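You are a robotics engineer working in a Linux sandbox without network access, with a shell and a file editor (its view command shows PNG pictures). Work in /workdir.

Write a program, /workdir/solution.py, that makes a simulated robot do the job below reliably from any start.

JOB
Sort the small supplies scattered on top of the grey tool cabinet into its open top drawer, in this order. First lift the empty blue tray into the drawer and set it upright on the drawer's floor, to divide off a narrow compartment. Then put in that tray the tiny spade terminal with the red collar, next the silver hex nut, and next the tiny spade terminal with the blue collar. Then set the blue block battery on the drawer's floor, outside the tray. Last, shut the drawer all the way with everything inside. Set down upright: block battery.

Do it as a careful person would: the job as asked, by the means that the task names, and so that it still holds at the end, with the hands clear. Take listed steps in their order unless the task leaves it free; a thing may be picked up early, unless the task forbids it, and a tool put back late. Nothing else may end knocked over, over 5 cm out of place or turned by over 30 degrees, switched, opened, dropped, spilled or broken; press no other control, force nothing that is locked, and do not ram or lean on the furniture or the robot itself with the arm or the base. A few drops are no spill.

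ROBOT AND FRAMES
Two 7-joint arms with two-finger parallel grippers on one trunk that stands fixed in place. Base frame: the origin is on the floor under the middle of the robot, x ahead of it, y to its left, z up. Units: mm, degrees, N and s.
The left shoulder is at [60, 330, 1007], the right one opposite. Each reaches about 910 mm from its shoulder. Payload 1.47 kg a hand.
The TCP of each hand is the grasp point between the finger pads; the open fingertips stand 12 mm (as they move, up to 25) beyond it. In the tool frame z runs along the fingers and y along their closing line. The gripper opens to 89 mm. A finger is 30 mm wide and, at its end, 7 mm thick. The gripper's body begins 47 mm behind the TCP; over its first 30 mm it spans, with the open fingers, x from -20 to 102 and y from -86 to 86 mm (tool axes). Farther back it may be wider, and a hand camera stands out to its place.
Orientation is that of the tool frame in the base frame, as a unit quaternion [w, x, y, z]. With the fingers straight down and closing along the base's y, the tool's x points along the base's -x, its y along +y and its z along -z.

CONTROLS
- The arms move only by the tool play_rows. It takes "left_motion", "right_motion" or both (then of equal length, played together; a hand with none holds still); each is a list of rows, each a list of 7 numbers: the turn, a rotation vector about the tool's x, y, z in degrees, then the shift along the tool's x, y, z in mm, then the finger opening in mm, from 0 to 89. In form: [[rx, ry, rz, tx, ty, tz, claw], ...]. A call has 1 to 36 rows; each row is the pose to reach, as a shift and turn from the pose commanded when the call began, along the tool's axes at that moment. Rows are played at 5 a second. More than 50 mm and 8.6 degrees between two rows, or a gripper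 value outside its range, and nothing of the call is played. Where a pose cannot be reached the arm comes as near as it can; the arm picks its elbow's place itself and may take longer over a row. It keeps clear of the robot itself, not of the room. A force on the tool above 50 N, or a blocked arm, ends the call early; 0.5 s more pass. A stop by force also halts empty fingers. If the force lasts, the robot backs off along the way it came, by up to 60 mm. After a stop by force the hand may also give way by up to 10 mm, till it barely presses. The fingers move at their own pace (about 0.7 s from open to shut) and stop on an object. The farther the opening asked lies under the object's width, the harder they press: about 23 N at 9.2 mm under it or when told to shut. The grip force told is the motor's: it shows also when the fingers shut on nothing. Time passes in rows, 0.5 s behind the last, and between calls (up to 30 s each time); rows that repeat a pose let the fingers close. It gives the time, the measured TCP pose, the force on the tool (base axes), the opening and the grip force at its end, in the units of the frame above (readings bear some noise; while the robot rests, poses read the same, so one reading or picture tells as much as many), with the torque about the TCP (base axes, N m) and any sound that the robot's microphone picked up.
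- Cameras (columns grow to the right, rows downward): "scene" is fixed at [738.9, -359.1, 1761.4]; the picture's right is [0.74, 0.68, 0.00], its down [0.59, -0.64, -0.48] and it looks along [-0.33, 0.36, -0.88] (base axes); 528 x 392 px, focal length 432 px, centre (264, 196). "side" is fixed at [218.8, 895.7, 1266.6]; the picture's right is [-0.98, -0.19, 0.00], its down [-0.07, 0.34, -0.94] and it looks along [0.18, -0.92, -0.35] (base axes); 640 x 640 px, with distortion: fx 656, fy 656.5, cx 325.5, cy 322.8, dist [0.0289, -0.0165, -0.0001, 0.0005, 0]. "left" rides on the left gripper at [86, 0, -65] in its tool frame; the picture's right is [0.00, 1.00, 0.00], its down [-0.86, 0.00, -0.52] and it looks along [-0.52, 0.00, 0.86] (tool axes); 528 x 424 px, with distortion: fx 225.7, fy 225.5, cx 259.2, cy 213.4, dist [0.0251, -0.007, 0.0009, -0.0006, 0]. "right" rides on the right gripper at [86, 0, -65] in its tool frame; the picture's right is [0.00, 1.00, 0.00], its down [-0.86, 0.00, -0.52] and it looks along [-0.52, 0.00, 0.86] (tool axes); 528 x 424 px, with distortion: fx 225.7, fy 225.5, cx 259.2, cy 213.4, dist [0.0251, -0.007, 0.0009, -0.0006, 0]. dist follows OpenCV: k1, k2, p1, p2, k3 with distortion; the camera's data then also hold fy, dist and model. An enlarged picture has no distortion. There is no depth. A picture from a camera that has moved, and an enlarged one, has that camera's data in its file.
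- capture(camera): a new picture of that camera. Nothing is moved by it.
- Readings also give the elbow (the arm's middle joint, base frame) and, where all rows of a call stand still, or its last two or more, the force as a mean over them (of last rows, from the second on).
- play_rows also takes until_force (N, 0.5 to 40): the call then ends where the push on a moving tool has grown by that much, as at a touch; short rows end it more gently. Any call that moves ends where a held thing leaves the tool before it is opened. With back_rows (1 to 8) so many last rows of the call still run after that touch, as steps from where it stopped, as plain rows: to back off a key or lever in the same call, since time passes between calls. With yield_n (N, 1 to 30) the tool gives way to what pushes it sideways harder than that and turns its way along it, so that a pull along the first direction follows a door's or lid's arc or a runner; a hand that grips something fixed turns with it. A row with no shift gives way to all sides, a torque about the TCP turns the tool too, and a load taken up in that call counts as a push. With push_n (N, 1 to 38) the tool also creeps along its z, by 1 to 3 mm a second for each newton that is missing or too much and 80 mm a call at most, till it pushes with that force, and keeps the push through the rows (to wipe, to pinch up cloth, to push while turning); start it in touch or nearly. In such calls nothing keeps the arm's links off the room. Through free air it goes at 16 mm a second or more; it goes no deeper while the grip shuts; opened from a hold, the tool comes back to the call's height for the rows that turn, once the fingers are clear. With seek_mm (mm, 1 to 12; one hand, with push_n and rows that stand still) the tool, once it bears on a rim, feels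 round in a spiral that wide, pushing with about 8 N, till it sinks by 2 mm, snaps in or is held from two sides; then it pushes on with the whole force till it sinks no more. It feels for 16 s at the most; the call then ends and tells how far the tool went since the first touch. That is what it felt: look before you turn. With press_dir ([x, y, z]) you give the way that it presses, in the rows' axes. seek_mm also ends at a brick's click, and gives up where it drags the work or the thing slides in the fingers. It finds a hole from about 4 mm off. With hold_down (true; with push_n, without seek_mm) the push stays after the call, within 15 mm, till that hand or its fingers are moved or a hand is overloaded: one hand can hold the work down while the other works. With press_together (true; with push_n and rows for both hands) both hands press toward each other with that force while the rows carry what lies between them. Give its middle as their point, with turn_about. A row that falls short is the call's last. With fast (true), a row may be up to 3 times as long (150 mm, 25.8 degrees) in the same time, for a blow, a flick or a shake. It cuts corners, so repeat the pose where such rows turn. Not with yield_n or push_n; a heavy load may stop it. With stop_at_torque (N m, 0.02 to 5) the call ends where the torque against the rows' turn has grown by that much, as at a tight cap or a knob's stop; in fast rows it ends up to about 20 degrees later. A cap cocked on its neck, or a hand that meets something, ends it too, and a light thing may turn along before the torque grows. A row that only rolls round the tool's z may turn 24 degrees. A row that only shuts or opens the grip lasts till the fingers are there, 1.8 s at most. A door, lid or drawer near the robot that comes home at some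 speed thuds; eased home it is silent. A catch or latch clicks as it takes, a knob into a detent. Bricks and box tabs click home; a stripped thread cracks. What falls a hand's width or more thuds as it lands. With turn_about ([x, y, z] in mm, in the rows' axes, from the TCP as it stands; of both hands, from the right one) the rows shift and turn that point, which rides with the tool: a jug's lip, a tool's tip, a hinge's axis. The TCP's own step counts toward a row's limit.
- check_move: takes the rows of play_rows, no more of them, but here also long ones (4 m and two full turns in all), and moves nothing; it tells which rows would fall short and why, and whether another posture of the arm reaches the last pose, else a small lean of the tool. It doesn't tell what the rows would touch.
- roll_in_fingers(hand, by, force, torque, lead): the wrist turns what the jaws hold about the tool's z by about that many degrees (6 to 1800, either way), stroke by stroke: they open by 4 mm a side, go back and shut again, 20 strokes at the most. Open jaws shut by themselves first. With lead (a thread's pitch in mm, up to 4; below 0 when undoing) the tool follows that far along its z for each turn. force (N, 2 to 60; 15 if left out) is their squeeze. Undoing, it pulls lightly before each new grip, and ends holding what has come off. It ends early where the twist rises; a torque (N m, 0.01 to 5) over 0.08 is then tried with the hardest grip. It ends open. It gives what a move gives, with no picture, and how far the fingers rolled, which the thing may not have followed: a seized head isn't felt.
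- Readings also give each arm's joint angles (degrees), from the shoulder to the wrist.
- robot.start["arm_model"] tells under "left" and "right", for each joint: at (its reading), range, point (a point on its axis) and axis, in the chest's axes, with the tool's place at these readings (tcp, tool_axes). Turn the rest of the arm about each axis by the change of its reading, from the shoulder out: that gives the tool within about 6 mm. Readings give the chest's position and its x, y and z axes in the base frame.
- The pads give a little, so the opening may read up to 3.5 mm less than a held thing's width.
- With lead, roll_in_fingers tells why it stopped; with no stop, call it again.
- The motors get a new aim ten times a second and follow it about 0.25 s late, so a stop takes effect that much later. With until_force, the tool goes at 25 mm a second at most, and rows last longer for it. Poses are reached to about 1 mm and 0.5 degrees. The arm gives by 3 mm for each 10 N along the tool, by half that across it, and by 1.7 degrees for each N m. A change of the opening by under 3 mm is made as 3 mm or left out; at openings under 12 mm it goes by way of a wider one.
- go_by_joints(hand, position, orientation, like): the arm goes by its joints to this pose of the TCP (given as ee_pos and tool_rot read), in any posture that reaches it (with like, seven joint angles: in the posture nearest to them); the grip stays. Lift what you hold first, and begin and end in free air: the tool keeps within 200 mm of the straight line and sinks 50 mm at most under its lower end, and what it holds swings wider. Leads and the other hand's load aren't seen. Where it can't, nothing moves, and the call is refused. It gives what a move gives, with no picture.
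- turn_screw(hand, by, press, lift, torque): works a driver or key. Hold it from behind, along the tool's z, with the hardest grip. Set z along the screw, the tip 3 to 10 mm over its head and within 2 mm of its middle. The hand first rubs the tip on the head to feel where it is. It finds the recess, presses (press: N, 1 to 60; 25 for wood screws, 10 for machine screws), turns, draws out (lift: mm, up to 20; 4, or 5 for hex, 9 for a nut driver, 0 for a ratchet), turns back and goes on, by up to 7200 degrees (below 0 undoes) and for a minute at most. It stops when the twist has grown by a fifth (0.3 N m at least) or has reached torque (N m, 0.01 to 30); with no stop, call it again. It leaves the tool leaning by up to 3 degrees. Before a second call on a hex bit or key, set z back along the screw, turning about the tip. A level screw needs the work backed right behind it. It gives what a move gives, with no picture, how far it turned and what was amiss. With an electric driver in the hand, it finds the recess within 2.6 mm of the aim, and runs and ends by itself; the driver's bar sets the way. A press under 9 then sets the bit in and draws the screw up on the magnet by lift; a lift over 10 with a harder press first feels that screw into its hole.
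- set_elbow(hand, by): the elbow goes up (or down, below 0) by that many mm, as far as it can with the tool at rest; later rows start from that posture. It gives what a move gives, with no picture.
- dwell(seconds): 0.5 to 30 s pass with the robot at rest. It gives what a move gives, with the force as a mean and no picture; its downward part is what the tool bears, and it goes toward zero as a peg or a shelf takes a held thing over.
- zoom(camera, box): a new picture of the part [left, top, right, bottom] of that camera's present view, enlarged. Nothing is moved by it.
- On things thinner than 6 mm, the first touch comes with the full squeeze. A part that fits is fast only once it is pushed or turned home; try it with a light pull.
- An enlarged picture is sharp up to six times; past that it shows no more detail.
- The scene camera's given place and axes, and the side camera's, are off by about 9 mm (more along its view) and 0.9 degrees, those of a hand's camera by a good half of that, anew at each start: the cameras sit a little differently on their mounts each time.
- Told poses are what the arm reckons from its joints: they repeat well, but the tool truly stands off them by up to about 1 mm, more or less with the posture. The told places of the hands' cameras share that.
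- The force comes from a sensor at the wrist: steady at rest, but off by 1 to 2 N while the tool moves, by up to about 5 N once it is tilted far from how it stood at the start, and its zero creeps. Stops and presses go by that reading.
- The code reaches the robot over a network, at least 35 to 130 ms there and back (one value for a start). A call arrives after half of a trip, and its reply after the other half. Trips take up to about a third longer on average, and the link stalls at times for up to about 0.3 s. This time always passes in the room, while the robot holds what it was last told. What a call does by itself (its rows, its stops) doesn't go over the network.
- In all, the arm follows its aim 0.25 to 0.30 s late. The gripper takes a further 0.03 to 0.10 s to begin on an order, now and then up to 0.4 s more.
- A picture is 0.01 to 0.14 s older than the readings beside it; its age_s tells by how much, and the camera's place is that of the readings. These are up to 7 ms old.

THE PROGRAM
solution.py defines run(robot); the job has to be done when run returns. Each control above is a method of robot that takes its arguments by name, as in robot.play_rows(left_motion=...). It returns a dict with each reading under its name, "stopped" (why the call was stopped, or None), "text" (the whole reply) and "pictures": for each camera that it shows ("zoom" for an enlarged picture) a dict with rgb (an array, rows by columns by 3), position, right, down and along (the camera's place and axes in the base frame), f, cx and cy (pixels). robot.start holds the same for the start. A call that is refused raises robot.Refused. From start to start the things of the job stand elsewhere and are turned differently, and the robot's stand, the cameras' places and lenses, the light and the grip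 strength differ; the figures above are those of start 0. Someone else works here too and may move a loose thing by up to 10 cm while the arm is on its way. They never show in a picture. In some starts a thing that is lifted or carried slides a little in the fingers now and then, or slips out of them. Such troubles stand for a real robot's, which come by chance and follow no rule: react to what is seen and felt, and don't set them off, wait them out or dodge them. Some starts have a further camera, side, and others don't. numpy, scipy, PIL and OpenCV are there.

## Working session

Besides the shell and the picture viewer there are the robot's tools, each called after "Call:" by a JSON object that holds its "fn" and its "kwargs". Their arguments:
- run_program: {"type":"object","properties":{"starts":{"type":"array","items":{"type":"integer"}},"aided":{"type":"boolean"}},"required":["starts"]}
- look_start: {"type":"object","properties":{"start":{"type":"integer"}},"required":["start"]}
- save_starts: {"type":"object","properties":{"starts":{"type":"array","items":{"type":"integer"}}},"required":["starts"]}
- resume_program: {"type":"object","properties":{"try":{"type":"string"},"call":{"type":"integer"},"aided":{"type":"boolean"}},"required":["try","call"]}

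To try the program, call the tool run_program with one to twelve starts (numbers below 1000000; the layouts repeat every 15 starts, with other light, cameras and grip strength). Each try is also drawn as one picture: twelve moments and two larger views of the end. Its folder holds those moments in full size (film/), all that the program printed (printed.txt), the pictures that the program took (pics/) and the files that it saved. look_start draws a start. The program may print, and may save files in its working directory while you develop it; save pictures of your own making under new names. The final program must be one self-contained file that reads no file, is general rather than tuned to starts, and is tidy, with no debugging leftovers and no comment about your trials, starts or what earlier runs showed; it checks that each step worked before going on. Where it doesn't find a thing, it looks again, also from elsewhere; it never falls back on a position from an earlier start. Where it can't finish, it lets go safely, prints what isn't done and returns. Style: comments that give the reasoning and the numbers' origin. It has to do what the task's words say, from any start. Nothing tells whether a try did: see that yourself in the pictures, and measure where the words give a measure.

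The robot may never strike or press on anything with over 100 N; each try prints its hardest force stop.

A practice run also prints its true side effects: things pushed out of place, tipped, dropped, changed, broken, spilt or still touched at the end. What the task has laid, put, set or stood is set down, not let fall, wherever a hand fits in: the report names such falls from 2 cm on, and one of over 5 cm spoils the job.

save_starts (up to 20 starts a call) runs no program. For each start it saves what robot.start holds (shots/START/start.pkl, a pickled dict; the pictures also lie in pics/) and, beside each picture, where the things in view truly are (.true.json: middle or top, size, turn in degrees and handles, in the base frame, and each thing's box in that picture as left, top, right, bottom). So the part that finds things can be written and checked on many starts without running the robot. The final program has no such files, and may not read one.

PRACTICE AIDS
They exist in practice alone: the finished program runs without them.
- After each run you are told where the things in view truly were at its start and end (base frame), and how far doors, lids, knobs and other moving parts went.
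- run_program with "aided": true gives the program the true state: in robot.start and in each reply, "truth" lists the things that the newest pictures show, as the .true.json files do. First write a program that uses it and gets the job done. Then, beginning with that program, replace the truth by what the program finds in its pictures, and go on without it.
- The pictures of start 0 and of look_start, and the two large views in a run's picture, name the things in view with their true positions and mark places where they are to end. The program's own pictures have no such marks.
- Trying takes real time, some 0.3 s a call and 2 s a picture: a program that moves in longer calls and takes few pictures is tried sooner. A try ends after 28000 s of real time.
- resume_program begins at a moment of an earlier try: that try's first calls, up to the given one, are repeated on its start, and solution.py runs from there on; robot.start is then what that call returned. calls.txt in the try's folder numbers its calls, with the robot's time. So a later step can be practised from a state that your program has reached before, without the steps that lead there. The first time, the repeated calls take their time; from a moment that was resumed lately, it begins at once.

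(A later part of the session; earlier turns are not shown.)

```bash
cd /workdir && ls && wc -l src/*.py && cat src/p1_geom.py && cat src/p6_job.py
```

```text
dev
old
pics
runs
shots
solution.py
src
start0
   93 src/p1_geom.py
  208 src/p2_view.py
  143 src/p3_find.py
  252 src/p4_things.py
  293 src/p5_arm.py
  771 src/p6_job.py
 1760 total
"""Sort a tray, two spade terminals, a nut and a battery into the tool cabinet's open drawer, and shut it.

All looking is done with the hand cameras.  They first measure their own mounts on the mat's
pattern and find the cabinet, the drawer and the tools in it.  Each thing is then found from
above, taken with a grasp that has room, and lowered till it bears.  It counts as put away only
when a new look shows it in its place; until then the same step looks for it and takes it again,
which also mends a slip or a thing that someone has moved.
"""
from contextlib import suppress
from dataclasses import astuple, dataclass, field, replace
from functools import cached_property, lru_cache
from itertools import cycle, islice, product

import cv2
import numpy as np
from scipy.optimize import least_squares
from scipy.spatial.transform import Rotation

# ---------------------------------------------------------------------------
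# Sizes in mm.  Those of the furniture and the things are their given sizes,
# filled in by touch and from enlarged pictures.  Where anything stands is
# found anew in every run.
# ---------------------------------------------------------------------------
TOP = 960.0             # the mat on top of the cabinet
RIM_TOP = 970.0         # the rim round the mat
RIM_WIDTH = 8.0
CABINET_WIDTH = 680.0
CABINET_DEPTH = 460.0
FLOOR = 799.0           # the drawer's floor
DRAWER_WIDTH = 600.0    # inside
DRAWER_DEPTH = 402.0
PANEL_TOP = 930.6       # the drawer's front panel
PANEL_THICK = 16.0
LINER = 4.0             # the drawer's own front wall, behind the panel
HANDLE_OUT = 32.0       # how far the pull stands before the panel
TRAY = np.array([130.0, 90.0, 22.0])
TRAY_WALL = 3.0
TRAY_FLOOR = 3.0
BATTERY = np.array([26.0, 17.5, 45.0])   # the case, without its 3 mm snaps
TERMINAL = np.array([22.0, 8.0, 5.0])
NUT = np.array([11.5, 11.5, 5.0])        # across its corners

# The robot, from its description and its arm model.
SIDE = {"left": 1, "right": -1}
CAMERA = np.array([86.0, 0.0, -65.0])    # hand camera in the tool frame
CAMERA_LEAN = 31.0      # the tool leaning so much makes that camera look straight down
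WRIST = (76.0, 247.0)   # the wrist joint lies this far beside and behind the TCP
REACH = 639.0           # from shoulder to wrist: 10 mm short of a straight arm
# Fingertips beyond the TCP against the opening, felt on the mat.
TIP_BY_OPENING = ([0, 15, 25, 40, 60, 89], [24.6, 25.4, 25.2, 24.3, 21.3, 12.6])
UP = np.array([0.0, 0.0, 1.0])


def turn(axis, degrees):
    return Rotation.from_euler(axis, degrees, degrees=True).as_matrix()


def heading(degrees):
    """Level unit vector in that direction."""
    return turn("z", degrees)[:, 0]


def wrap(degrees, period=360.0):
    return (degrees + period / 2) % period - period / 2


def tip_length(opening):
    return float(np.interp(opening, *TIP_BY_OPENING))


def hand_boxes(opening):
    """The hand as boxes (low corner, high corner) in the tool frame, read off
    its outline in enlarged side pictures.  The first two are the finger ends."""
    half, tip = opening / 2, tip_length(opening)
    knuckle = float(np.interp(opening, [0, 20, 89], [56, 61, 86]))
    sided = [((-15, half, tip - 9), (15, half + 7, tip)),
             ((-15, half, tip - 40), (15, half + 13, tip - 9)),
             ((-15, half, tip - 52), (15, half + 20, tip - 40)),
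             ((-12, half, tip - 62), (12, (half + 20 + knuckle) / 2, tip - 52)),
             ((-12, half, -95), (12, knuckle, tip - 62))]
    boxes = []
    for low, high in sided:
        boxes += [(low, high), ((low[0], -high[1], low[2]), (high[0], -low[1], high[2]))]
    boxes += [((-24, -51, -75), (24, 51, -47)),      # body
              ((-38, -51, -190), (38, 56, -75)),     # body and flange
              ((-54, -20, -123), (-28, 20, -84)),    # box on the hand's back
              ((38, -14, -130), (108, 14, -66))]     # camera and its stalk
    return np.array(boxes, float)


def corners(low, high):
    return np.array([[x, y, z] for x in (low[0], high[0])
                     for y in (low[1], high[1]) for z in (low[2], high[2])], float)


# ---------------------------------------------------------------------------
# Ways to take hold
# ---------------------------------------------------------------------------
@dataclass
class Grasp:
    pose: Pose
    opening: float      # on the way down
    cost: float


def sine(degrees):
    return abs(np.sin(np.radians(degrees)))


def small_grasps(kind, thing):
    """The fingertips go right down to the ground.  A tilt, to reach far or past a wall, lifts them
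    off it at the part: that gap has to stay well under a blade's 2.5 mm."""
    if kind == "nut":       # the pads turn it onto its flats
        turns = [(yaw, 0) for yaw in range(0, 360, 15)]
    else:
        turns = [(thing.yaw + side + skew, skew) for side in (0, 180)
                 for skew in (0, -10, 10, -20, 20, -32, 32, -45, 45, -60, 60, -75, 75, 90)]
    for (yaw, skew), pitch, roll, slide in product(turns, (0, 3, -3, 6, -6, 10, -10, 16, -16, 24, -24),
                                                   (0, 3, -3, 6, -6), (0, -6, 6, -11, 11)):
        gap = (15 + np.sign(pitch) * slide) * sine(pitch) + 15 * sine(roll)
        if gap > (3.0 if kind == "nut" else 2.0):
            continue
        # The part's width as the fingers meet it, and 7 mm of play on each side.
        opening = round(25 if kind == "nut" else 14 + 22 * sine(skew) + 7 * sine(90 - skew))
        aim = thing.middle
        if (pitch or slide) and kind != "nut":
            aim = aim + 6 * heading(thing.yaw)      # the blade's edges hold where the round collar would slip
        pose = Pose.putting([slide, 0, tip_length(opening)], aim, yaw, pitch, roll)
        yield Grasp(pose.tips_at(thing.z + 0.3, opening), opening,
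                    (0.12 + 0.02 * abs(slide)) * abs(skew) + 4 * gap + 0.2 * abs(pitch) + 0.25 * abs(slide))


def tray_grasps(thing):
    """The tray is wider than the hand opens, so a wall is pinched: best a long one, near its middle."""
    for side, slide, flip, pitch, roll in product((0, 90, 180, 270), (0, -12, 12, -25, 25), (0, 180),
                                                  (0, 6, -6, 12, -12, 20, -20), (0, 8, -8, 16, -16)):
        along, outward = heading(thing.yaw + side), heading(thing.yaw + side + 90)
        wall = thing.middle + outward * (TRAY[0 if side % 180 else 1] - TRAY_WALL) / 2 + slide * along
        pose = Pose.putting([0, 0, tip_length(22)], wall, thing.yaw + side + flip, pitch, roll)
        # Pinching rolls the tray with the hand: that may lift its far side, but not press it down.
        if roll == 0 or pose.axes[:, 2] @ outward < 0:
            yield Grasp(pose.tips_at(thing.z + TRAY_FLOOR + 3, 22), 22,
                        (25 if side % 180 else 0) + 0.15 * abs(slide) + 0.5 * abs(pitch) + 0.6 * abs(roll))


def standing_grasps(thing):
    """The battery by its upper 28 mm, best across the thin way: the pads then hold it squarely."""
    for side, pitch in product((0, 90, 180, 270), (0, 6, -6, 12, -12, 18, -18, 24, -24, 30, 36)):
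        opening = round(thing.size[0 if side % 180 else 1] + 24)
        pose = Pose.putting([0, 0, tip_length(opening) - 10], thing.middle, thing.yaw + side, pitch)
        yield Grasp(pose.tips_at(thing.z + 17, opening), opening, (5 if side % 180 else 0) + 0.3 * abs(pitch))


def leaning_grasps(thing):
    """A hand that leans toward a lying battery's snaps stands it up by tipping over a quarter turn.
    At both ends of that turn the camera has to stay off the ground, so it may dip by 42 degrees at most."""
    for pitch, play in product((55, 48, -35, -28), (22, 12)):
        opening = round(thing.size[1] + play)
        aim = thing.middle + 0.2 * abs(pitch) * heading(thing.yaw)
        pose = Pose.putting([0, 0, tip_length(opening)], aim, thing.yaw + 180 * (pitch > 0), pitch)
        yield Grasp(pose.tips_at(thing.z + 1.5, opening), opening, 0.1 * (55 - abs(pitch)) + 0.4 * (22 - play))


def lying_grasps(thing):
    """Where the hand can't lean so, any hold will do to take the battery to a place where it can."""
    yield from leaning_grasps(thing)
    for side, skew, pitch, slide, play in product((0, 90, 180, 270), (0, -15, 15, -30, 30),
                                                  (0, 10, -10, 20, -20, -30), (0, -12, 12), (18, 9)):
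        # Its width as the fingers meet it; the snaps add 3 mm to the case.
        opening = round(np.abs(heading(side + skew + 90)[:2]) @ (thing.size[:2] + [3, 0]) + play)
        pose = Pose.putting([slide, 0, tip_length(opening)], thing.middle, thing.yaw + side + skew, pitch)
        yield Grasp(pose.tips_at(thing.z + 1.5, opening), opening,
                    40 + (6 if side % 180 else 0) + 0.3 * (abs(skew) + abs(pitch) + abs(slide)) + 0.4 * (18 - play))


def grasps_for(kind, thing):
    if kind in SMALL_PARTS:
        return small_grasps(kind, thing)
    if kind == "tray":
        return tray_grasps(thing)
    return lying_grasps(thing) if thing.toppled else standing_grasps(thing)


def rakes(thing, relief):
    """Ways to shift a thing that can't be grasped where it lies: the closed fingers come down
    right behind it, or else on it, and draw it along.  Gives (pose, direction, cost)."""
    tip = tip_length(0)
    ends = edge_points((-15, -7, tip - 9), (15, 7, tip), 1)
    leans = [(0, 0), *(lean * np.array(way) for lean in (10, 18, 26, 34) for way in ((1, 0), (-1, 0), (0, 1), (0, -1)))]
    # A terminal is pressed on its collar or its lower blade, which may come anywhere under the
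    # fingers' end (30 x 14 mm).  Pressing on a tall thing would tip it.
    reach = (thing.size[0] - thing.size[1]) / 2.5 * heading(thing.yaw)
    tops = [(thing.middle - reach, 5.5), (thing.middle + reach, 2.5)] if thing.size[2] < 10 else []
    spots = np.array([(x, y, tip) for x, y in product((0, -7, 7, -13, 13), (0, -6, 6))])
    for yaw, (pitch, roll) in product(range(0, 360, 15), leans):
        pose = Pose(np.zeros(3), yaw, pitch, roll).tips_at(thing.z + 1, 0)
        points = pose.world(ends) - thing.z * UP
        edge = points[points[:, 2] < 1.1].mean(0)   # the lowest
        pushing = points[points[:, 2] < 4] - edge
        pressing = [((top - spot)[:2], 12 + 0.3 * np.linalg.norm(spot - edge) + 2 * spot[2] + 5.5 - height)
                    for spot, (top, height) in product(pose.world(spots) - thing.z * UP, tops) if spot[2] < height]
        pressing = [item for item in sorted(pressing, key=lambda item: item[1]) if relief.hand_room(pose, 0, item[0]) >= 1]
        for side in (0, 90, 180, 270):
            way, width = heading(yaw + side), np.ptp(pushing @ heading(yaw + side + 90))
            ahead = (pushing @ way).max() + np.abs(heading(yaw + side - thing.yaw)[:2]) @ thing.size[:2] / 2 + 2
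            for xy, cost in [(thing.xy - (edge + ahead * way)[:2], 0.3 * (30 - width)), *pressing[:2]]:
                yield pose.moved([*xy, 0]), way, cost + 0.2 * abs(pitch + roll)


@dataclass
class Hold:
    """A thing in the hand: how it lay and was taken, and its middle and axes in the tool frame."""
    kind: str
    thing: Thing
    grasp: Grasp
    middle: np.ndarray
    axes: np.ndarray

    def setting(self, target):
        """The hand's pose that makes the thing lie as the target does."""
        axes = target.axes @ self.axes.T
        return Pose.of(target.middle - axes @ self.middle, axes)


# ---------------------------------------------------------------------------
# The job
# ---------------------------------------------------------------------------
SMALL_PARTS = ("red terminal", "nut", "blue terminal")
ORDER = ("tray", *SMALL_PARTS, "battery")
CARRY_HEIGHT = TOP + 48 + 22 + 25   # of the TCP: the battery's height, air, and the fingers
SURVEY_SHIFTS = (0.0, -30.0, 25.0)  # a survey that is repeated looks from a little elsewhere


class Job:
    def __init__(self, robot):
        self.arms = {name: Arm(robot, name) for name in SIDE}
        self.busy = None        # the arm that is out of its parking place
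        self.cabinet = self.grid = None
        self.tools = None       # their heights over the grid
        self.top_views = []
        self.last_place = {}    # kind -> where to look first
        self.placed = {}        # kind -> Thing, as it was seen lying in the drawer
        self.failed = []        # poses at which a grasp or a setting down went wrong
        self.clearings = []     # places of the top that things were taken from, and so are known to be free
        self.missed = None      # where the last look from beside the fingers showed nothing
        self.hold = None

    # -- getting about -------------------------------------------------------
    def park(self):
        """The busy arm goes high up before its own shoulder, out of the other arm's way."""
        arm = self.busy
        if arm:
            self.rise(arm)
            outward = 6.0 if arm.name == "right" else 10.0
            arm.move(Pose(arm.shoulder + 370 * heading(outward) + 290 * UP, outward), opening=89)
            arm.straighten()
            self.busy = None

    def use(self, arm):
        if self.busy is not arm:
            self.park()
        self.busy = arm
        self.rise(arm)
        return arm

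    def rise(self, arm):
        """Straight up till the hand is over everything."""
        pose = arm.pose
        if pose.position[2] < CARRY_HEIGHT - 2:
            arm.move(arm.drawn_in(pose.at_height(CARRY_HEIGHT)), speed=120)

    def lower(self, arm, goal):
        """Go where there should be room, ready to stop at a touch."""
        for _ in range(2):      # a moving wrist's force reading is noisy: a stop counts when it repeats
            if not arm.feel(goal, 4.0):
                return
        raise Mishap("the hand met something on its way down")

    def fingers_at(self, u):
        """The closed fingers, 18 mm down beside the drawer's front, with their narrow edge toward it."""
        return Pose.putting([0, 0, tip_length(0)], self.cabinet.world(u, 0.0, PANEL_TOP - 18), self.cabinet.yaw)

    def view_from(self, arm, eye, yaw, pitch=CAMERA_LEAN):
        arm.move(Pose.putting(CAMERA, np.array(eye, float), yaw, pitch), opening=89)
        return arm.look()

    def view_over(self, arm, place, aside=0.0):
        """Look down on a place of the top or the drawer, with the wrist turned little."""
        self.use(arm)
        u, v = self.cabinet.local(place.xy)
        if place.z < TOP:   # from over the middle of the opening; from its front, to see under the top
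            u = np.clip(-100 - 2 * max(u + 20, 0), self.cabinet.panel + 25, 0)
        eye = self.cabinet.world(u, v + aside, TOP + 210)
        poses = [arm.unwound(Pose.putting(CAMERA, eye, arm.azimuth(eye) + twist, pitch))
< truncated lines 311-606 >
...       shifts = np.outer(lengths, way)
            room = np.minimum(np.max([from_above.hand_room(pose, 36, shifts) for pose in upright], axis=0), 10)
            free = sideways.room(thing.sole(), shifts=shifts)
            return (room - room[0]) * np.logical_and.accumulate(free > min(free[0], 0) - 1)

        ranked = []
        for pose, way, cost in rakes(thing, sideways):
            gain, shifts = gains(tuple(way[:2].round(6))), np.outer(lengths, way[:2])
            if gain.max() < 4 or sideways.hand_room(pose, 0) < 1:
                continue
            # The hand comes down at the stroke's end and goes in over the thing.
            room = np.minimum.accumulate(np.minimum(*(sideways.hand_room(pose.moved(rise), 0, shifts)
                                                      for rise in (0 * UP, over))))
            room = np.minimum(room, from_above.hand_room(pose, 0, shifts))
            merits = np.where((room >= 1) & (gain >= 4), gain + np.minimum(room, 5) - 0.04 * lengths, -np.inf)
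            if np.isfinite(merits.max()):
                ranked.append((merits.max() - cost - self.stigma(pose), pose, lengths[merits.argmax()] * way))
        ranked.sort(key=lambda item: -item[0])
        for (_, pose, stroke), arm in product(ranked[:150], self.arms.values()):
            start = arm.unwound(pose)
            end = start.moved(stroke)
            if arm.can_take(start) and arm.can_go(arm.drawn_in(end.at_height(CARRY_HEIGHT)), end, start):
                return arm, start, stroke
        return None

    def rake(self, kind, thing):
        """Draw the thing to a better place.  False if no stroke would help."""
        plan = self.plan_rake(kind, thing)
        if plan is None:
            return False
        arm, start, stroke = plan
        over = start.moved((thing.size[2] + 4) * UP)
        self.failed.append(start)
        self.use(arm).move(arm.drawn_in(over.moved(stroke).at_height(CARRY_HEIGHT)), opening=0)
        self.lower(arm, over.moved(stroke))
        self.lower(arm, over)
        if not arm.feel(start.moved(-7 * UP), 2.5, speed=8):
            raise Mishap("the fingertips didn't meet the ground")
        self.last_place[kind] = replace(thing, xy=thing.xy + stroke[:2])
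        arm.wipe(stroke, 2.5)       # enough to draw a part by friction, too little to move the drawer
        self.lower(arm, over.moved(stroke))
        return True

    def make_room(self, kind, thing):
        """True if something was done to make the thing easier to grasp."""
        # An upright hand reaches the floor up to 60 mm from the top's edge, and the tray takes up the front.
        at_the_back = self.cabinet.local(thing.xy)[0] > -80
        return (at_the_back and self.draw_out()) or (kind != "tray" and self.rake(kind, thing)) or self.draw_out()

    # -- setting down --------------------------------------------------------------
    def best_setting(self, arm, options, spots, aim=None):
        """Options are (the hand's pose, the thing, a cost) for a spot at the origin.  Of all options at
        all spots, the one with the most room round hand and thing, near the aim, that the arm can go to."""
        relief, opening, ranked = self.relief(self.hold.kind), self.release_opening(arm), []
        for pose, target, cost in options:
            rooms = relief.room(target.sole(), shifts=spots)
            free = spots[rooms > 1]
            rooms = np.minimum(rooms[rooms > 1], relief.hand_room(pose, opening, free))
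            if self.hold.kind == "tray":
                # Later the hand has to come down inside it, with a finger's room before the far wall.
                later = Pose(np.array([0, 0, FLOOR + 30]), self.cabinet.yaw + 90)
                inner = np.outer(TRAY[1] / 2 - 25 - rooms, heading(self.cabinet.yaw)[:2])
                rooms = np.minimum(rooms, relief.hand_room(later.moved(20 * UP), 19, free + inner))
            # Room beyond 22 mm counts less; it only helps to get at a thing that has toppled.
            merits = np.minimum(rooms, 11 + rooms / 2) - cost
            if aim is not None:
                merits -= 0.4 * np.linalg.norm(free - aim, axis=1)
            for k in np.argsort(-merits)[:400]:
                if rooms[k] > 1:
                    there = arm.unwound(pose.moved([*free[k], 0]))
                    ranked.append((merits[k] - self.stigma(there), there, replace(target, xy=free[k])))
        ranked.sort(key=lambda item: -item[0])
        within_reach = (item[1:] for item in ranked if arm.can_take(item[1].moved(15 * UP)))
        for pose, target in islice(within_reach, 120):
            if arm.can_go(arm.drawn_in(pose.at_height(CARRY_HEIGHT)), pose):
                return pose, target
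        return None

    def release_opening(self, arm):
        return round(arm.width + (18 if self.hold.kind == "battery" else 10))

    def plan_setting(self, arm):
        """The hand's pose for putting down what it holds, and how the thing then lies."""
        hold, cabinet, origin = self.hold, self.cabinet, np.zeros(2)
        if hold.kind in SMALL_PARTS:
            tray, opening = self.placed["tray"], self.release_opening(arm)
            spots = tray.xy + Grid(-48, 48, -28, 28, 2.0).xy.reshape(-1, 2) @ turn("z", tray.yaw)[:2, :2].T
            options = []
            for side, pitch in product((0, 90, 180, 270), (0, 12, -12, 24, -24)):
                pose = Pose.putting(hold.middle, np.zeros(3), cabinet.yaw + side, pitch)
                options.append((pose.tips_at(FLOOR + TRAY_FLOOR + 0.5, opening),
                                Thing(origin, FLOOR + TRAY_FLOOR, pose.yaw, TERMINAL), 0.3 * abs(pitch)))
            # In a row, a finger's width apart, so that the last one still finds room.
            slot = tray.xy + 32 * (SMALL_PARTS.index(hold.kind) - 1) * heading(tray.yaw)[:2]
            return self.best_setting(arm, options, spots, slot)
        plan = None
        if not hold.thing.toppled:
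            spots = cabinet.world(*np.meshgrid(np.arange(cabinet.panel + 30, -30, 2.0), np.arange(-260.0, 261, 4)))
            spots = spots.reshape(-1, 2)
            if hold.kind == "battery":
                spots = spots[~self.placed["tray"].covers(spots, 25)]
            targets = [Thing(origin, FLOOR, cabinet.yaw + side, hold.thing.size) for side in (0, 90, 180, 270)]
            plan = self.best_setting(arm, [(hold.setting(target), target, 0.0) for target in targets], spots)
        if plan is None and hold.kind == "battery":
            # By way of the top: stood up if this hold allows it, else laid so that it can be stood up.
            # Both arms reach the middle of the top's front part.
            spots = np.array(self.clearings)
            middle = min(spots, key=lambda xy: np.linalg.norm(xy - cabinet.world(130.0, 0.0)))
            targets = [Thing(origin, TOP, yaw, BATTERY) for yaw in range(0, 360, 20)]
            plan = self.best_setting(arm, [(hold.setting(target), target, 0.0) for target in targets], spots, middle)
            if plan is None:
                self.failed.append(hold.grasp.pose)
                targets = [replace(target, size=hold.thing.size) for target in targets]
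                plan = self.best_setting(arm, [(hold.setting(target), target, -3 * self.ways_to_lean(target, middle))
                                               for target in targets], spots, middle)
        return plan

    def ways_to_lean(self, battery, xy):
        """How many leaning grasps the arms could make if the battery lay there."""
        poses = [(arm, arm.unwound(grasp.pose)) for arm in self.arms.values()
                 for grasp in islice(leaning_grasps(replace(battery, xy=xy)), 0, None, 2)]
        return sum(arm.can_take(pose) and arm.can_go(pose.at_height(CARRY_HEIGHT), pose) for arm, pose in poses)

    def let_go(self, arm, pose):
        """Lower what is held till it bears, open, and draw the fingers clear."""
        self.lower(arm, pose.moved(22 * UP))
        if "terminal" in self.hold.kind:
            # It can't bear the push that the wrist needs to feel it: the blade twists and wedges in the
            # fingertips.  So it is freed just over the ground, by what the arm's reckoning may be out.
            arm.feel(pose.moved(3.5 * UP), 2.5, speed=15)
        else:
            # It bears early if it has slid in the fingers; so an early touch counts when it repeats.
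            for _ in range(2):
                if not arm.feel(pose.moved(-12 * UP), 4.0, speed=10):
                    raise Mishap("nothing was felt under it")
                if arm.pose.position[2] < pose.position[2] + 5:
                    break
        self.open_hand(arm)

    def open_hand(self, arm):
        opening, self.hold = self.release_opening(arm), None
        arm.grip(opening)
        arm.move(arm.drawn_in(arm.pose.moved(35 * UP)), speed=50)

    def way_in(self, arm, goal):
        """The legs to a pose over the drawer.  A small part that falls among the tools can't be
        got back, so it is taken over the top's edge where the floor below is clearest."""
        if self.hold.kind in SMALL_PARTS and self.hold.thing.z == TOP:
            cabinet, across = self.cabinet, np.arange(-200.0, 200.0, 5)
            below = self.relief("tray", under_top=True).room(UP[None] * (FLOOR + 1), shifts=cabinet.world(-10.0, across))
            v = across[np.argmax(np.minimum(below, 70) - 0.1 * np.abs(across - cabinet.local(goal.position)[1]))]
            crossing = replace(arm.pose.toward(goal, 0.5), position=cabinet.world(40.0, v, CARRY_HEIGHT))
            if arm.can_go(crossing, goal):
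                return crossing, goal
        return (goal,)

    def set_down(self, arm):
        kind = self.hold.kind
        self.rise(arm)
        for attempt in range(3):
            plan = self.plan_setting(arm)
            if plan is None:
                self.failed.append(self.hold.grasp.pose)
                raise Mishap("this hold fits nowhere")
            pose, target = plan
            above = arm.drawn_in(pose.at_height(CARRY_HEIGHT))
            arm.move(*([above] if attempt else self.way_in(arm, above)), speed=150)
            self.check_hold(arm)
            if kind == "tray" or target.z == TOP or not self.follow_tray(arm, arm.look()):
                break
        self.failed.append(pose)
        self.last_place[kind] = target
        self.let_go(arm, pose)
        self.failed.pop()

    def stow(self, kind):
        """True if a look shows the thing where it belongs; else it is taken there."""
        self.placed.pop(kind, None)
        thing, view = self.locate(kind)
        if self.is_stowed(kind, thing):
            self.placed[kind] = thing
            return True
        arm, grasp = self.choose_grasp(kind, thing, view)
        # A grasp that is cramped, or much tilted or askew, is the last resort.
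        if thing.z < TOP and (grasp is None or grasp.cost > (60 if thing.toppled else 16)) and self.make_room(kind, thing):
            return False
        if grasp is None:
            raise GiveUp(f"no hand can get at the {kind}")
        self.pick_up(kind, thing, arm, grasp)
        self.set_down(arm)
        return False

    # -- shutting ------------------------------------------------------------------
    def shut_drawer(self):
        """Push on the pull with the closed fingers: steadily, lest the battery tip, and the last part slowly."""
        arm, cabinet = self.use(self.arms["left"]), self.cabinet

        def before_pull(panel, gap):
            # The fingers' edge (15 mm from their middle) bears on the pull's lip.
            return self.fingers_at(panel - PANEL_THICK - HANDLE_OUT - 15 - gap)

        start, home = before_pull(cabinet.panel, 12), before_pull(PANEL_THICK, 0)
        arm.move(start.at_height(CARRY_HEIGHT), opening=6)
        self.lower(arm, start)
        # The drawer runs with about 5 N; its catch takes well under 18 N more.
        if not arm.feel(before_pull(PANEL_THICK, 25), 25.0):
            arm.feel(before_pull(PANEL_THICK, -12), 18.0, speed=10)
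        short = (home.position - arm.pose.position) @ heading(cabinet.yaw)
        arm.move(arm.pose.moved(-15 * heading(cabinet.yaw)), speed=50)
        self.rise(arm)
        if abs(short) > 8:
            raise Mishap(f"it stopped {short:.0f} mm before the place where it is shut")
        if not looks_shut(self.view_from(arm, cabinet.world(-85.0, 0.0, TOP + 200), cabinet.yaw - 90), cabinet):
            raise Mishap("it didn't stay shut")
        return True

    # -- mishaps -------------------------------------------------------------------
    def recover(self):
        """Put back what is still held, or note where it left the hand; then get clear."""
        arm, hold = self.busy, self.hold
        if self.is_holding(arm):
            self.rise(arm)
            arm.move(arm.drawn_in(hold.grasp.pose.at_height(CARRY_HEIGHT)), speed=150)
            self.last_place[hold.kind] = hold.thing
            self.let_go(arm, hold.grasp.pose)
        elif hold:
            xy = arm.pose.world(hold.middle)[:2]
            self.last_place[hold.kind] = replace(hold.thing, xy=xy, z=TOP if self.cabinet.local(xy)[0] > 0 else FLOOR)
            self.hold = None
        self.park()

    def persist(self, name, step, tries):
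        """Repeat step(attempt) till it returns True, recovering after each mishap."""
        troubled = False
        for attempt in range(tries):
            try:
                if troubled:
                    self.recover()
                    troubled = False
                if step(attempt):
                    return
            except Mishap as mishap:
                print(f"{name}: {mishap}")
                troubled = True
        raise GiveUp(f"{name}: no success in {tries} tries")

    def stand_down(self):
        """End with empty hands, clear of everything."""
        with suppress(Mishap):
            self.recover()
        with suppress(Mishap):
            arm = self.busy
            # What couldn't be put back is set on whatever lies right under it.
            if self.is_holding(arm) and arm.feel(arm.pose.at_height(FLOOR), 4.0):
                self.open_hand(arm)
            self.park()


def run(robot):
    job = Job(robot)
    try:
        job.persist("first look", job.get_bearings, len(SURVEY_SHIFTS))
        for kind in ORDER:
            job.persist(kind, lambda _: job.stow(kind), 14)
            job.park()
        # Nothing can be mended in a shut drawer, so each thing is looked at once more.
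        for kind in ORDER:
            job.persist(kind, lambda _: job.stow(kind), 6)
        job.park()
        job.persist("drawer", lambda _: job.shut_drawer(), 3)
        print("Done: everything is in the drawer, and the drawer is shut.")
    except (GiveUp, Mishap) as reason:
        left = [f"the {kind} isn't put away" for kind in ORDER if kind not in job.placed]
        print(f"Not done ({reason}):", ", ".join([*left, "the drawer isn't shut"]))
    job.stand_down()
```

```bash
cd /workdir && cat src/p5_arm.py
```

```text
# ---------------------------------------------------------------------------
# Arms
# ---------------------------------------------------------------------------
class Mishap(Exception):
    """A step didn't go as planned; it can be tried again."""


class GiveUp(Exception):
    """The job can't be finished."""


FINGERS_DOWN = np.diag([1.0, -1.0, -1.0])


@dataclass(frozen=True)
class Pose:
    """The TCP with the fingers down and the camera's side (tool x) toward `yaw`, then
    tilted about the tool's x (roll) and y (pitch; above 0 the camera's side rises).
    yaw is not wrapped: it tells which way round the wrist has to turn."""
    position: np.ndarray
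    yaw: float
    pitch: float = 0.0
    roll: float = 0.0

    @classmethod
    def of(cls, position, axes):
        """From a rotation matrix; yaw comes out within 180 degrees of 0."""
        normal = np.cross(-UP, axes[:, 2])
        sine = np.linalg.norm(normal)
        lean = Rotation.from_rotvec(normal * np.arctan2(sine, -axes[2, 2]) / max(sine, 1e-9))
        plumb = lean.as_matrix().T @ axes
        roll, pitch, _ = Rotation.from_matrix(plumb.T @ axes).as_rotvec(degrees=True)
        return cls(np.array(position, float), np.degrees(np.arctan2(plumb[1, 0], plumb[0, 0])), pitch, roll)

    @classmethod
    def putting(cls, tool_point, world_point, yaw, pitch=0.0, roll=0.0):
        """The pose that brings a point of the tool frame to a point of the world."""
        pose = cls(np.zeros(3), yaw, pitch, roll)
        return pose.moved(world_point - pose.axes @ tool_point)

    @cached_property
    def axes(self):
        tilt = Rotation.from_rotvec([self.roll, self.pitch, 0], degrees=True).as_matrix()
        return turn("z", self.yaw) @ FINGERS_DOWN @ tilt

    def moved(self, shift):
        return replace(self, position=self.position + shift)

    def at_height(self, z):
        return self.moved((z - self.position[2]) * UP)

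    def world(self, tool_points):
        return self.position + tool_points @ self.axes.T

    def tips_at(self, z, opening):
        """Raised or lowered till the lowest corner of a fingertip is at that height."""
        side, tip = opening / 2 + 7, tip_length(opening)
        return self.moved((z - self.world(corners((-15, -side, tip), (15, side, tip)))[:, 2].min()) * UP)

    def toward(self, other, share):
        return Pose(*(a + share * (b - a) for a, b in zip(astuple(self), astuple(other))))


class Arm:
    def __init__(self, robot, name):
        self.robot, self.name, self.camera = robot, name, Camera()
        self.readings = robot.start
        self.opening = min(89.0, self.width)    # as commanded
        self.model = {key: np.array(value, float) for key, value in robot.start["arm_model"][name].items()}
        self.chest = np.array(robot.start["chest position"]), np.transpose(robot.start["chest axes"])
        self.shoulder = self.links(self.joints)[0][0]
        # A wall stands close on the right.  Until the cabinet tells where, the elbow keeps near the shoulder.
        self.least_elbow_y = -abs(self.shoulder[1]) - 30

    @property
    def width(self):
        return self.readings[self.name + "_grip_width"]

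    @property
    def joints(self):
        return np.array(self.readings[self.name + "_joint angles"], float)

    @property
    def pose(self):
        w, *xyz = self.readings[self.name + "_tool_rot"]
        pose = Pose.of(self.readings[self.name + "_ee_pos"], Rotation.from_quat([*xyz, w]).as_matrix())
        # Joint 7 reads about 0 when the camera's side points away from the shoulder.
        by_joint = self.azimuth(pose.position) + SIDE[self.name] * self.joints[6]
        return replace(pose, yaw=by_joint + wrap(pose.yaw - by_joint))

    def azimuth(self, point):
        return np.degrees(np.arctan2(point[1] - self.shoulder[1], point[0] - self.shoulder[0]))

    def distance(self, point):
        return np.linalg.norm(point[:2] - self.shoulder[:2])

    def unwound(self, pose):
        outward = self.azimuth(pose.position)
        return replace(pose, yaw=outward + wrap(pose.yaw - outward))

    def wrist(self, pose):
        """The wrist joint from the shoulder, and how far joint 7 stands from its middle."""
        x, y, z = pose.axes.T
        span = pose.position - WRIST[1] * z - self.shoulder
        outward = heading(self.azimuth(self.shoulder + span))
        ahead = np.array([outward @ x, outward @ y])
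        ahead /= np.linalg.norm(ahead)
        return span - WRIST[0] * (ahead[0] * x + ahead[1] * y), abs(np.degrees(np.arctan2(ahead[1], ahead[0])))

    def can_take(self, pose):
        """A quick test.  Near joint 7's end (175 degrees) the arm would swing its elbow instead."""
        span, twist = self.wrist(pose)
        return np.linalg.norm(span) < REACH and twist < 145

    def drawn_in(self, pose):
        """The pose, moved toward the shoulder as far as is needed to reach it."""
        inward = -heading(self.azimuth(pose.position))
        for _ in range(80):
            if np.linalg.norm(self.wrist(pose)[0]) < REACH:
                break
            pose = pose.moved(2 * inward)
        return pose

    def links(self, joints):
        """For these joint angles: a point on each joint's axis, those axes, the TCP and the tool's axes."""
        model, (shift, spin), points, axes = self.model, self.chest, [], []
        turns = Rotation.from_rotvec(model["axis"] * (joints - model["at"])[:, None], degrees=True).as_matrix()
        for point, axis, joint in zip(model["point"], model["axis"], turns):
            points.append(shift + spin @ point)
            axes.append(spin @ axis)
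            shift, spin = points[-1] - spin @ joint @ point, spin @ joint
        return np.array(points), np.array(axes), shift + spin @ model["tcp"], spin @ model["tool_axes"].T

    def can_go(self, *goals):
        """The thorough test.  The arm follows rows with the least joint motion, so its posture on
        the way is known beforehand: no joint may near its end, nor the elbow the wall or the top."""
        joints, (low, high) = self.joints, self.model["range"].T
        least_y = min(self.least_elbow_y, self.links(joints)[0][3, 1] - 3)
        for pose in self._path(goals, 220.0):
            for _ in range(2):
                points, axes, tcp, tool = self.links(joints)
                miss = [*(pose.position - tcp), *Rotation.from_matrix(pose.axes @ tool.T).as_rotvec()]
                jacobian = np.vstack([np.cross(axes, tcp - points).T, axes.T])
                joints = joints + np.degrees(np.linalg.pinv(jacobian) @ miss)
            if points[3, 1] < least_y or points[3, 2] < TOP + 140 or np.any((joints < low + 8) | (joints > high - 8)):
                return False
        return True

    def _play(self, poses, **options):
        """Play poses as rows, in as many calls as they need.  Returns why it stopped, or None."""
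        while poses:
            start, rows = self.pose, []
            for pose in poses[:36]:
                if rows and abs(pose.yaw - start.yaw) > 150:    # a row's turn has to stay under 180
                    break
                rows.append([*Rotation.from_matrix(start.axes.T @ pose.axes).as_rotvec(degrees=True),
                             *((pose.position - start.position) @ start.axes), self.opening])
            try:
                self.readings = self.robot.play_rows(**{self.name + "_motion": np.array(rows).tolist()}, **options)
            except self.robot.Refused as refusal:
                return str(refusal)
            if self.readings["stopped"]:
                return self.readings["stopped"]
            poses = poses[len(rows):]
        return None

    def _between(self, start, goal, share):
        """The wrist goes round the shoulder in an arc: a chord would fold the arm and push the elbow back."""
        pose = start.toward(goal, share)
        spans = [self.wrist(each)[0] * [1, 1, 0] for each in (start, goal, pose)]
        first, last, now = np.linalg.norm(spans, axis=1)
        return pose.moved(spans[2] * ((first + share * (last - first)) / now - 1))

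    def _path(self, goals, speed):
        """Legs that each start and end slowly, so no corner is cut."""
        poses, start = [], self.pose
        for goal in goals:
            swing = abs(goal.yaw - start.yaw) + np.hypot(goal.pitch - start.pitch, goal.roll - start.roll)
            places = [self._between(start, goal, share).position for share in np.linspace(0, 1, 9)]
            length = 8 * np.linalg.norm(np.diff(places, axis=0), axis=1).max()
            # Five rows a second, each of 8.6 degrees at most.
            count = int(np.ceil(max(length / (speed / 5), swing / 7.8))) + 2
            paces = np.minimum(np.minimum(np.arange(1, count + 1), np.arange(count, 0, -1)), 3)
            poses += [self._between(start, goal, share) for share in np.cumsum(paces) / paces.sum()]
            start = goal
        return poses

    def move(self, *goals, speed=220.0, opening=None):
        """Go through free air."""
        if opening is not None:
            self.opening = float(opening)
        stopped = self._play(self._path(goals, speed))
        miss = np.linalg.norm(self.pose.position - goals[-1].position)
        if stopped or miss > 12:
            raise Mishap(stopped or f"the {self.name} hand fell short by {miss:.0f} mm")

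    def straighten(self):
        """Joints 1 and 3 drift against each other from move to move; undo that, in free air."""
        like = self.joints
        if abs(like[2]) > 12:
            like[0], like[2] = like[0] + like[2], 0.0
            with suppress(self.robot.Refused):      # nothing has moved then, and the drift does no harm yet
                self.readings = self.robot.go_by_joints(
                    hand=self.name, position=self.readings[self.name + "_ee_pos"],
                    orientation=self.readings[self.name + "_tool_rot"], like=like.tolist())

    def _line(self, goal, speed):
        start = self.pose
        count = max(1, int(np.ceil(np.linalg.norm(goal.position - start.position) / (speed / 5))))
        return [start.toward(goal, (k + 1) / count) for k in range(count)]

    def feel(self, goal, force, speed=25.0):
        """Go toward the goal till something pushes back that hard.  True if it did."""
        stopped = self._play(self._line(goal, speed), until_force=force)
        if stopped and "as much as was asked" not in stopped:
            raise Mishap(stopped)
        return bool(stopped)

    def wipe(self, stroke, force):
        """Make a level stroke while pressing down with that force; it builds up in the first rows."""
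        start = self.pose
        stopped = self._play([start] * 4 + self._line(start.moved(stroke), 20.0),
                             push_n=force, press_dir=(-UP @ start.axes).tolist())
        if stopped:
            raise Mishap(stopped)

    def grip(self, opening):
        self.opening = float(opening)
        stopped = self._play([self.pose] * 3)
        if stopped:
            raise Mishap(stopped)

    def look(self):
        reply = self.robot.capture(camera=self.name)
        return View(reply["pictures"][self.name], self.camera, self.width)

    def look_closely(self, view, point, radius):
        """An enlarged picture of that much round a point of the present view."""
        height, width = view.rgb.shape[:2]
        spots = view.pixel(point + corners([-radius, -radius, 0], [radius, radius, 0]))
        # Past six times, enlarging shows no more.
        half = np.minimum(max(np.ptp(spots, axis=0).max() / 2, width / 12), [width / 2, height / 2])
        middle = np.clip((spots.min(0) + spots.max(0)) / 2, half, [width, height] - half)
        box = np.round([*(middle - half), *(middle + half)]).astype(int).tolist()
        reply = self.robot.zoom(camera=self.name, box=box)
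        return View(reply["pictures"]["zoom"], self.camera, self.width)


# ---------------------------------------------------------------------------
# Room to move
# ---------------------------------------------------------------------------
def edge_points(low, high, spacing):
    ends = corners(low, high)
    return np.vstack([np.linspace(a, b, 2 + int(np.abs(b - a).sum() / spacing))
                      for k, a in enumerate(ends) for b in ends[:k] if np.count_nonzero(a - b) == 1])


@lru_cache(maxsize=None)
def hand_points(opening):
    """Points on the hand's edges, and how much air each should have under it."""
    parts = [edge_points(low, high, 3 if k < 4 else 6) for k, (low, high) in enumerate(hand_boxes(opening))]
    air = np.concatenate([np.full(len(part), 0.0 if k < 2 else 4.0) for k, part in enumerate(parts)])
    return np.vstack(parts), air


class Relief:
    """Heights over a grid.  The hand comes from above, so all below a height counts as solid;
    unless there are other heights for what goes in sideways, beneath the cabinet's front rail."""

    def __init__(self, grid, heights, beneath=None):
        beneath = heights if beneath is None else beneath
        ceiling = PANEL_TOP - 8     # 4 mm of air under the rail, on top of those that hand_room takes off
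        self.grid, self.levels = grid, np.unique([*np.unique(heights), *np.unique(beneath), ceiling])
        maps = []
        for level in self.levels:
            solid = ((beneath if level <= ceiling else heights) >= level).astype(np.uint8)
            outside, inside = (np.minimum(cv2.distanceTransform(mask, cv2.DIST_L2, 5), 99)
                               for mask in (1 - solid, solid))
            maps.append((outside - inside + solid - 0.5) * grid.cell)
        self.maps = np.array(maps + [np.full(grid.shape, 99.0)])

    def room(self, points, air=0.0, shifts=np.zeros(2)):
        """The least level distance from these points to anything that reaches higher than
        they do; with many shifts, one such distance for each."""
        cells = np.round((points[:, :2] - self.grid.origin + shifts[..., None, :]) / self.grid.cell).astype(int)
        rows, cols = np.moveaxis(np.clip(cells, 0, np.array(self.grid.shape) - 1), -1, 0)
        return self.maps[np.searchsorted(self.levels, points[:, 2] - air, "right"), rows, cols].min(-1)

    def hand_room(self, pose, opening, shifts=np.zeros(2)):
        points, air = hand_points(round(opening))
        return self.room(pose.world(points), air, shifts)
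```

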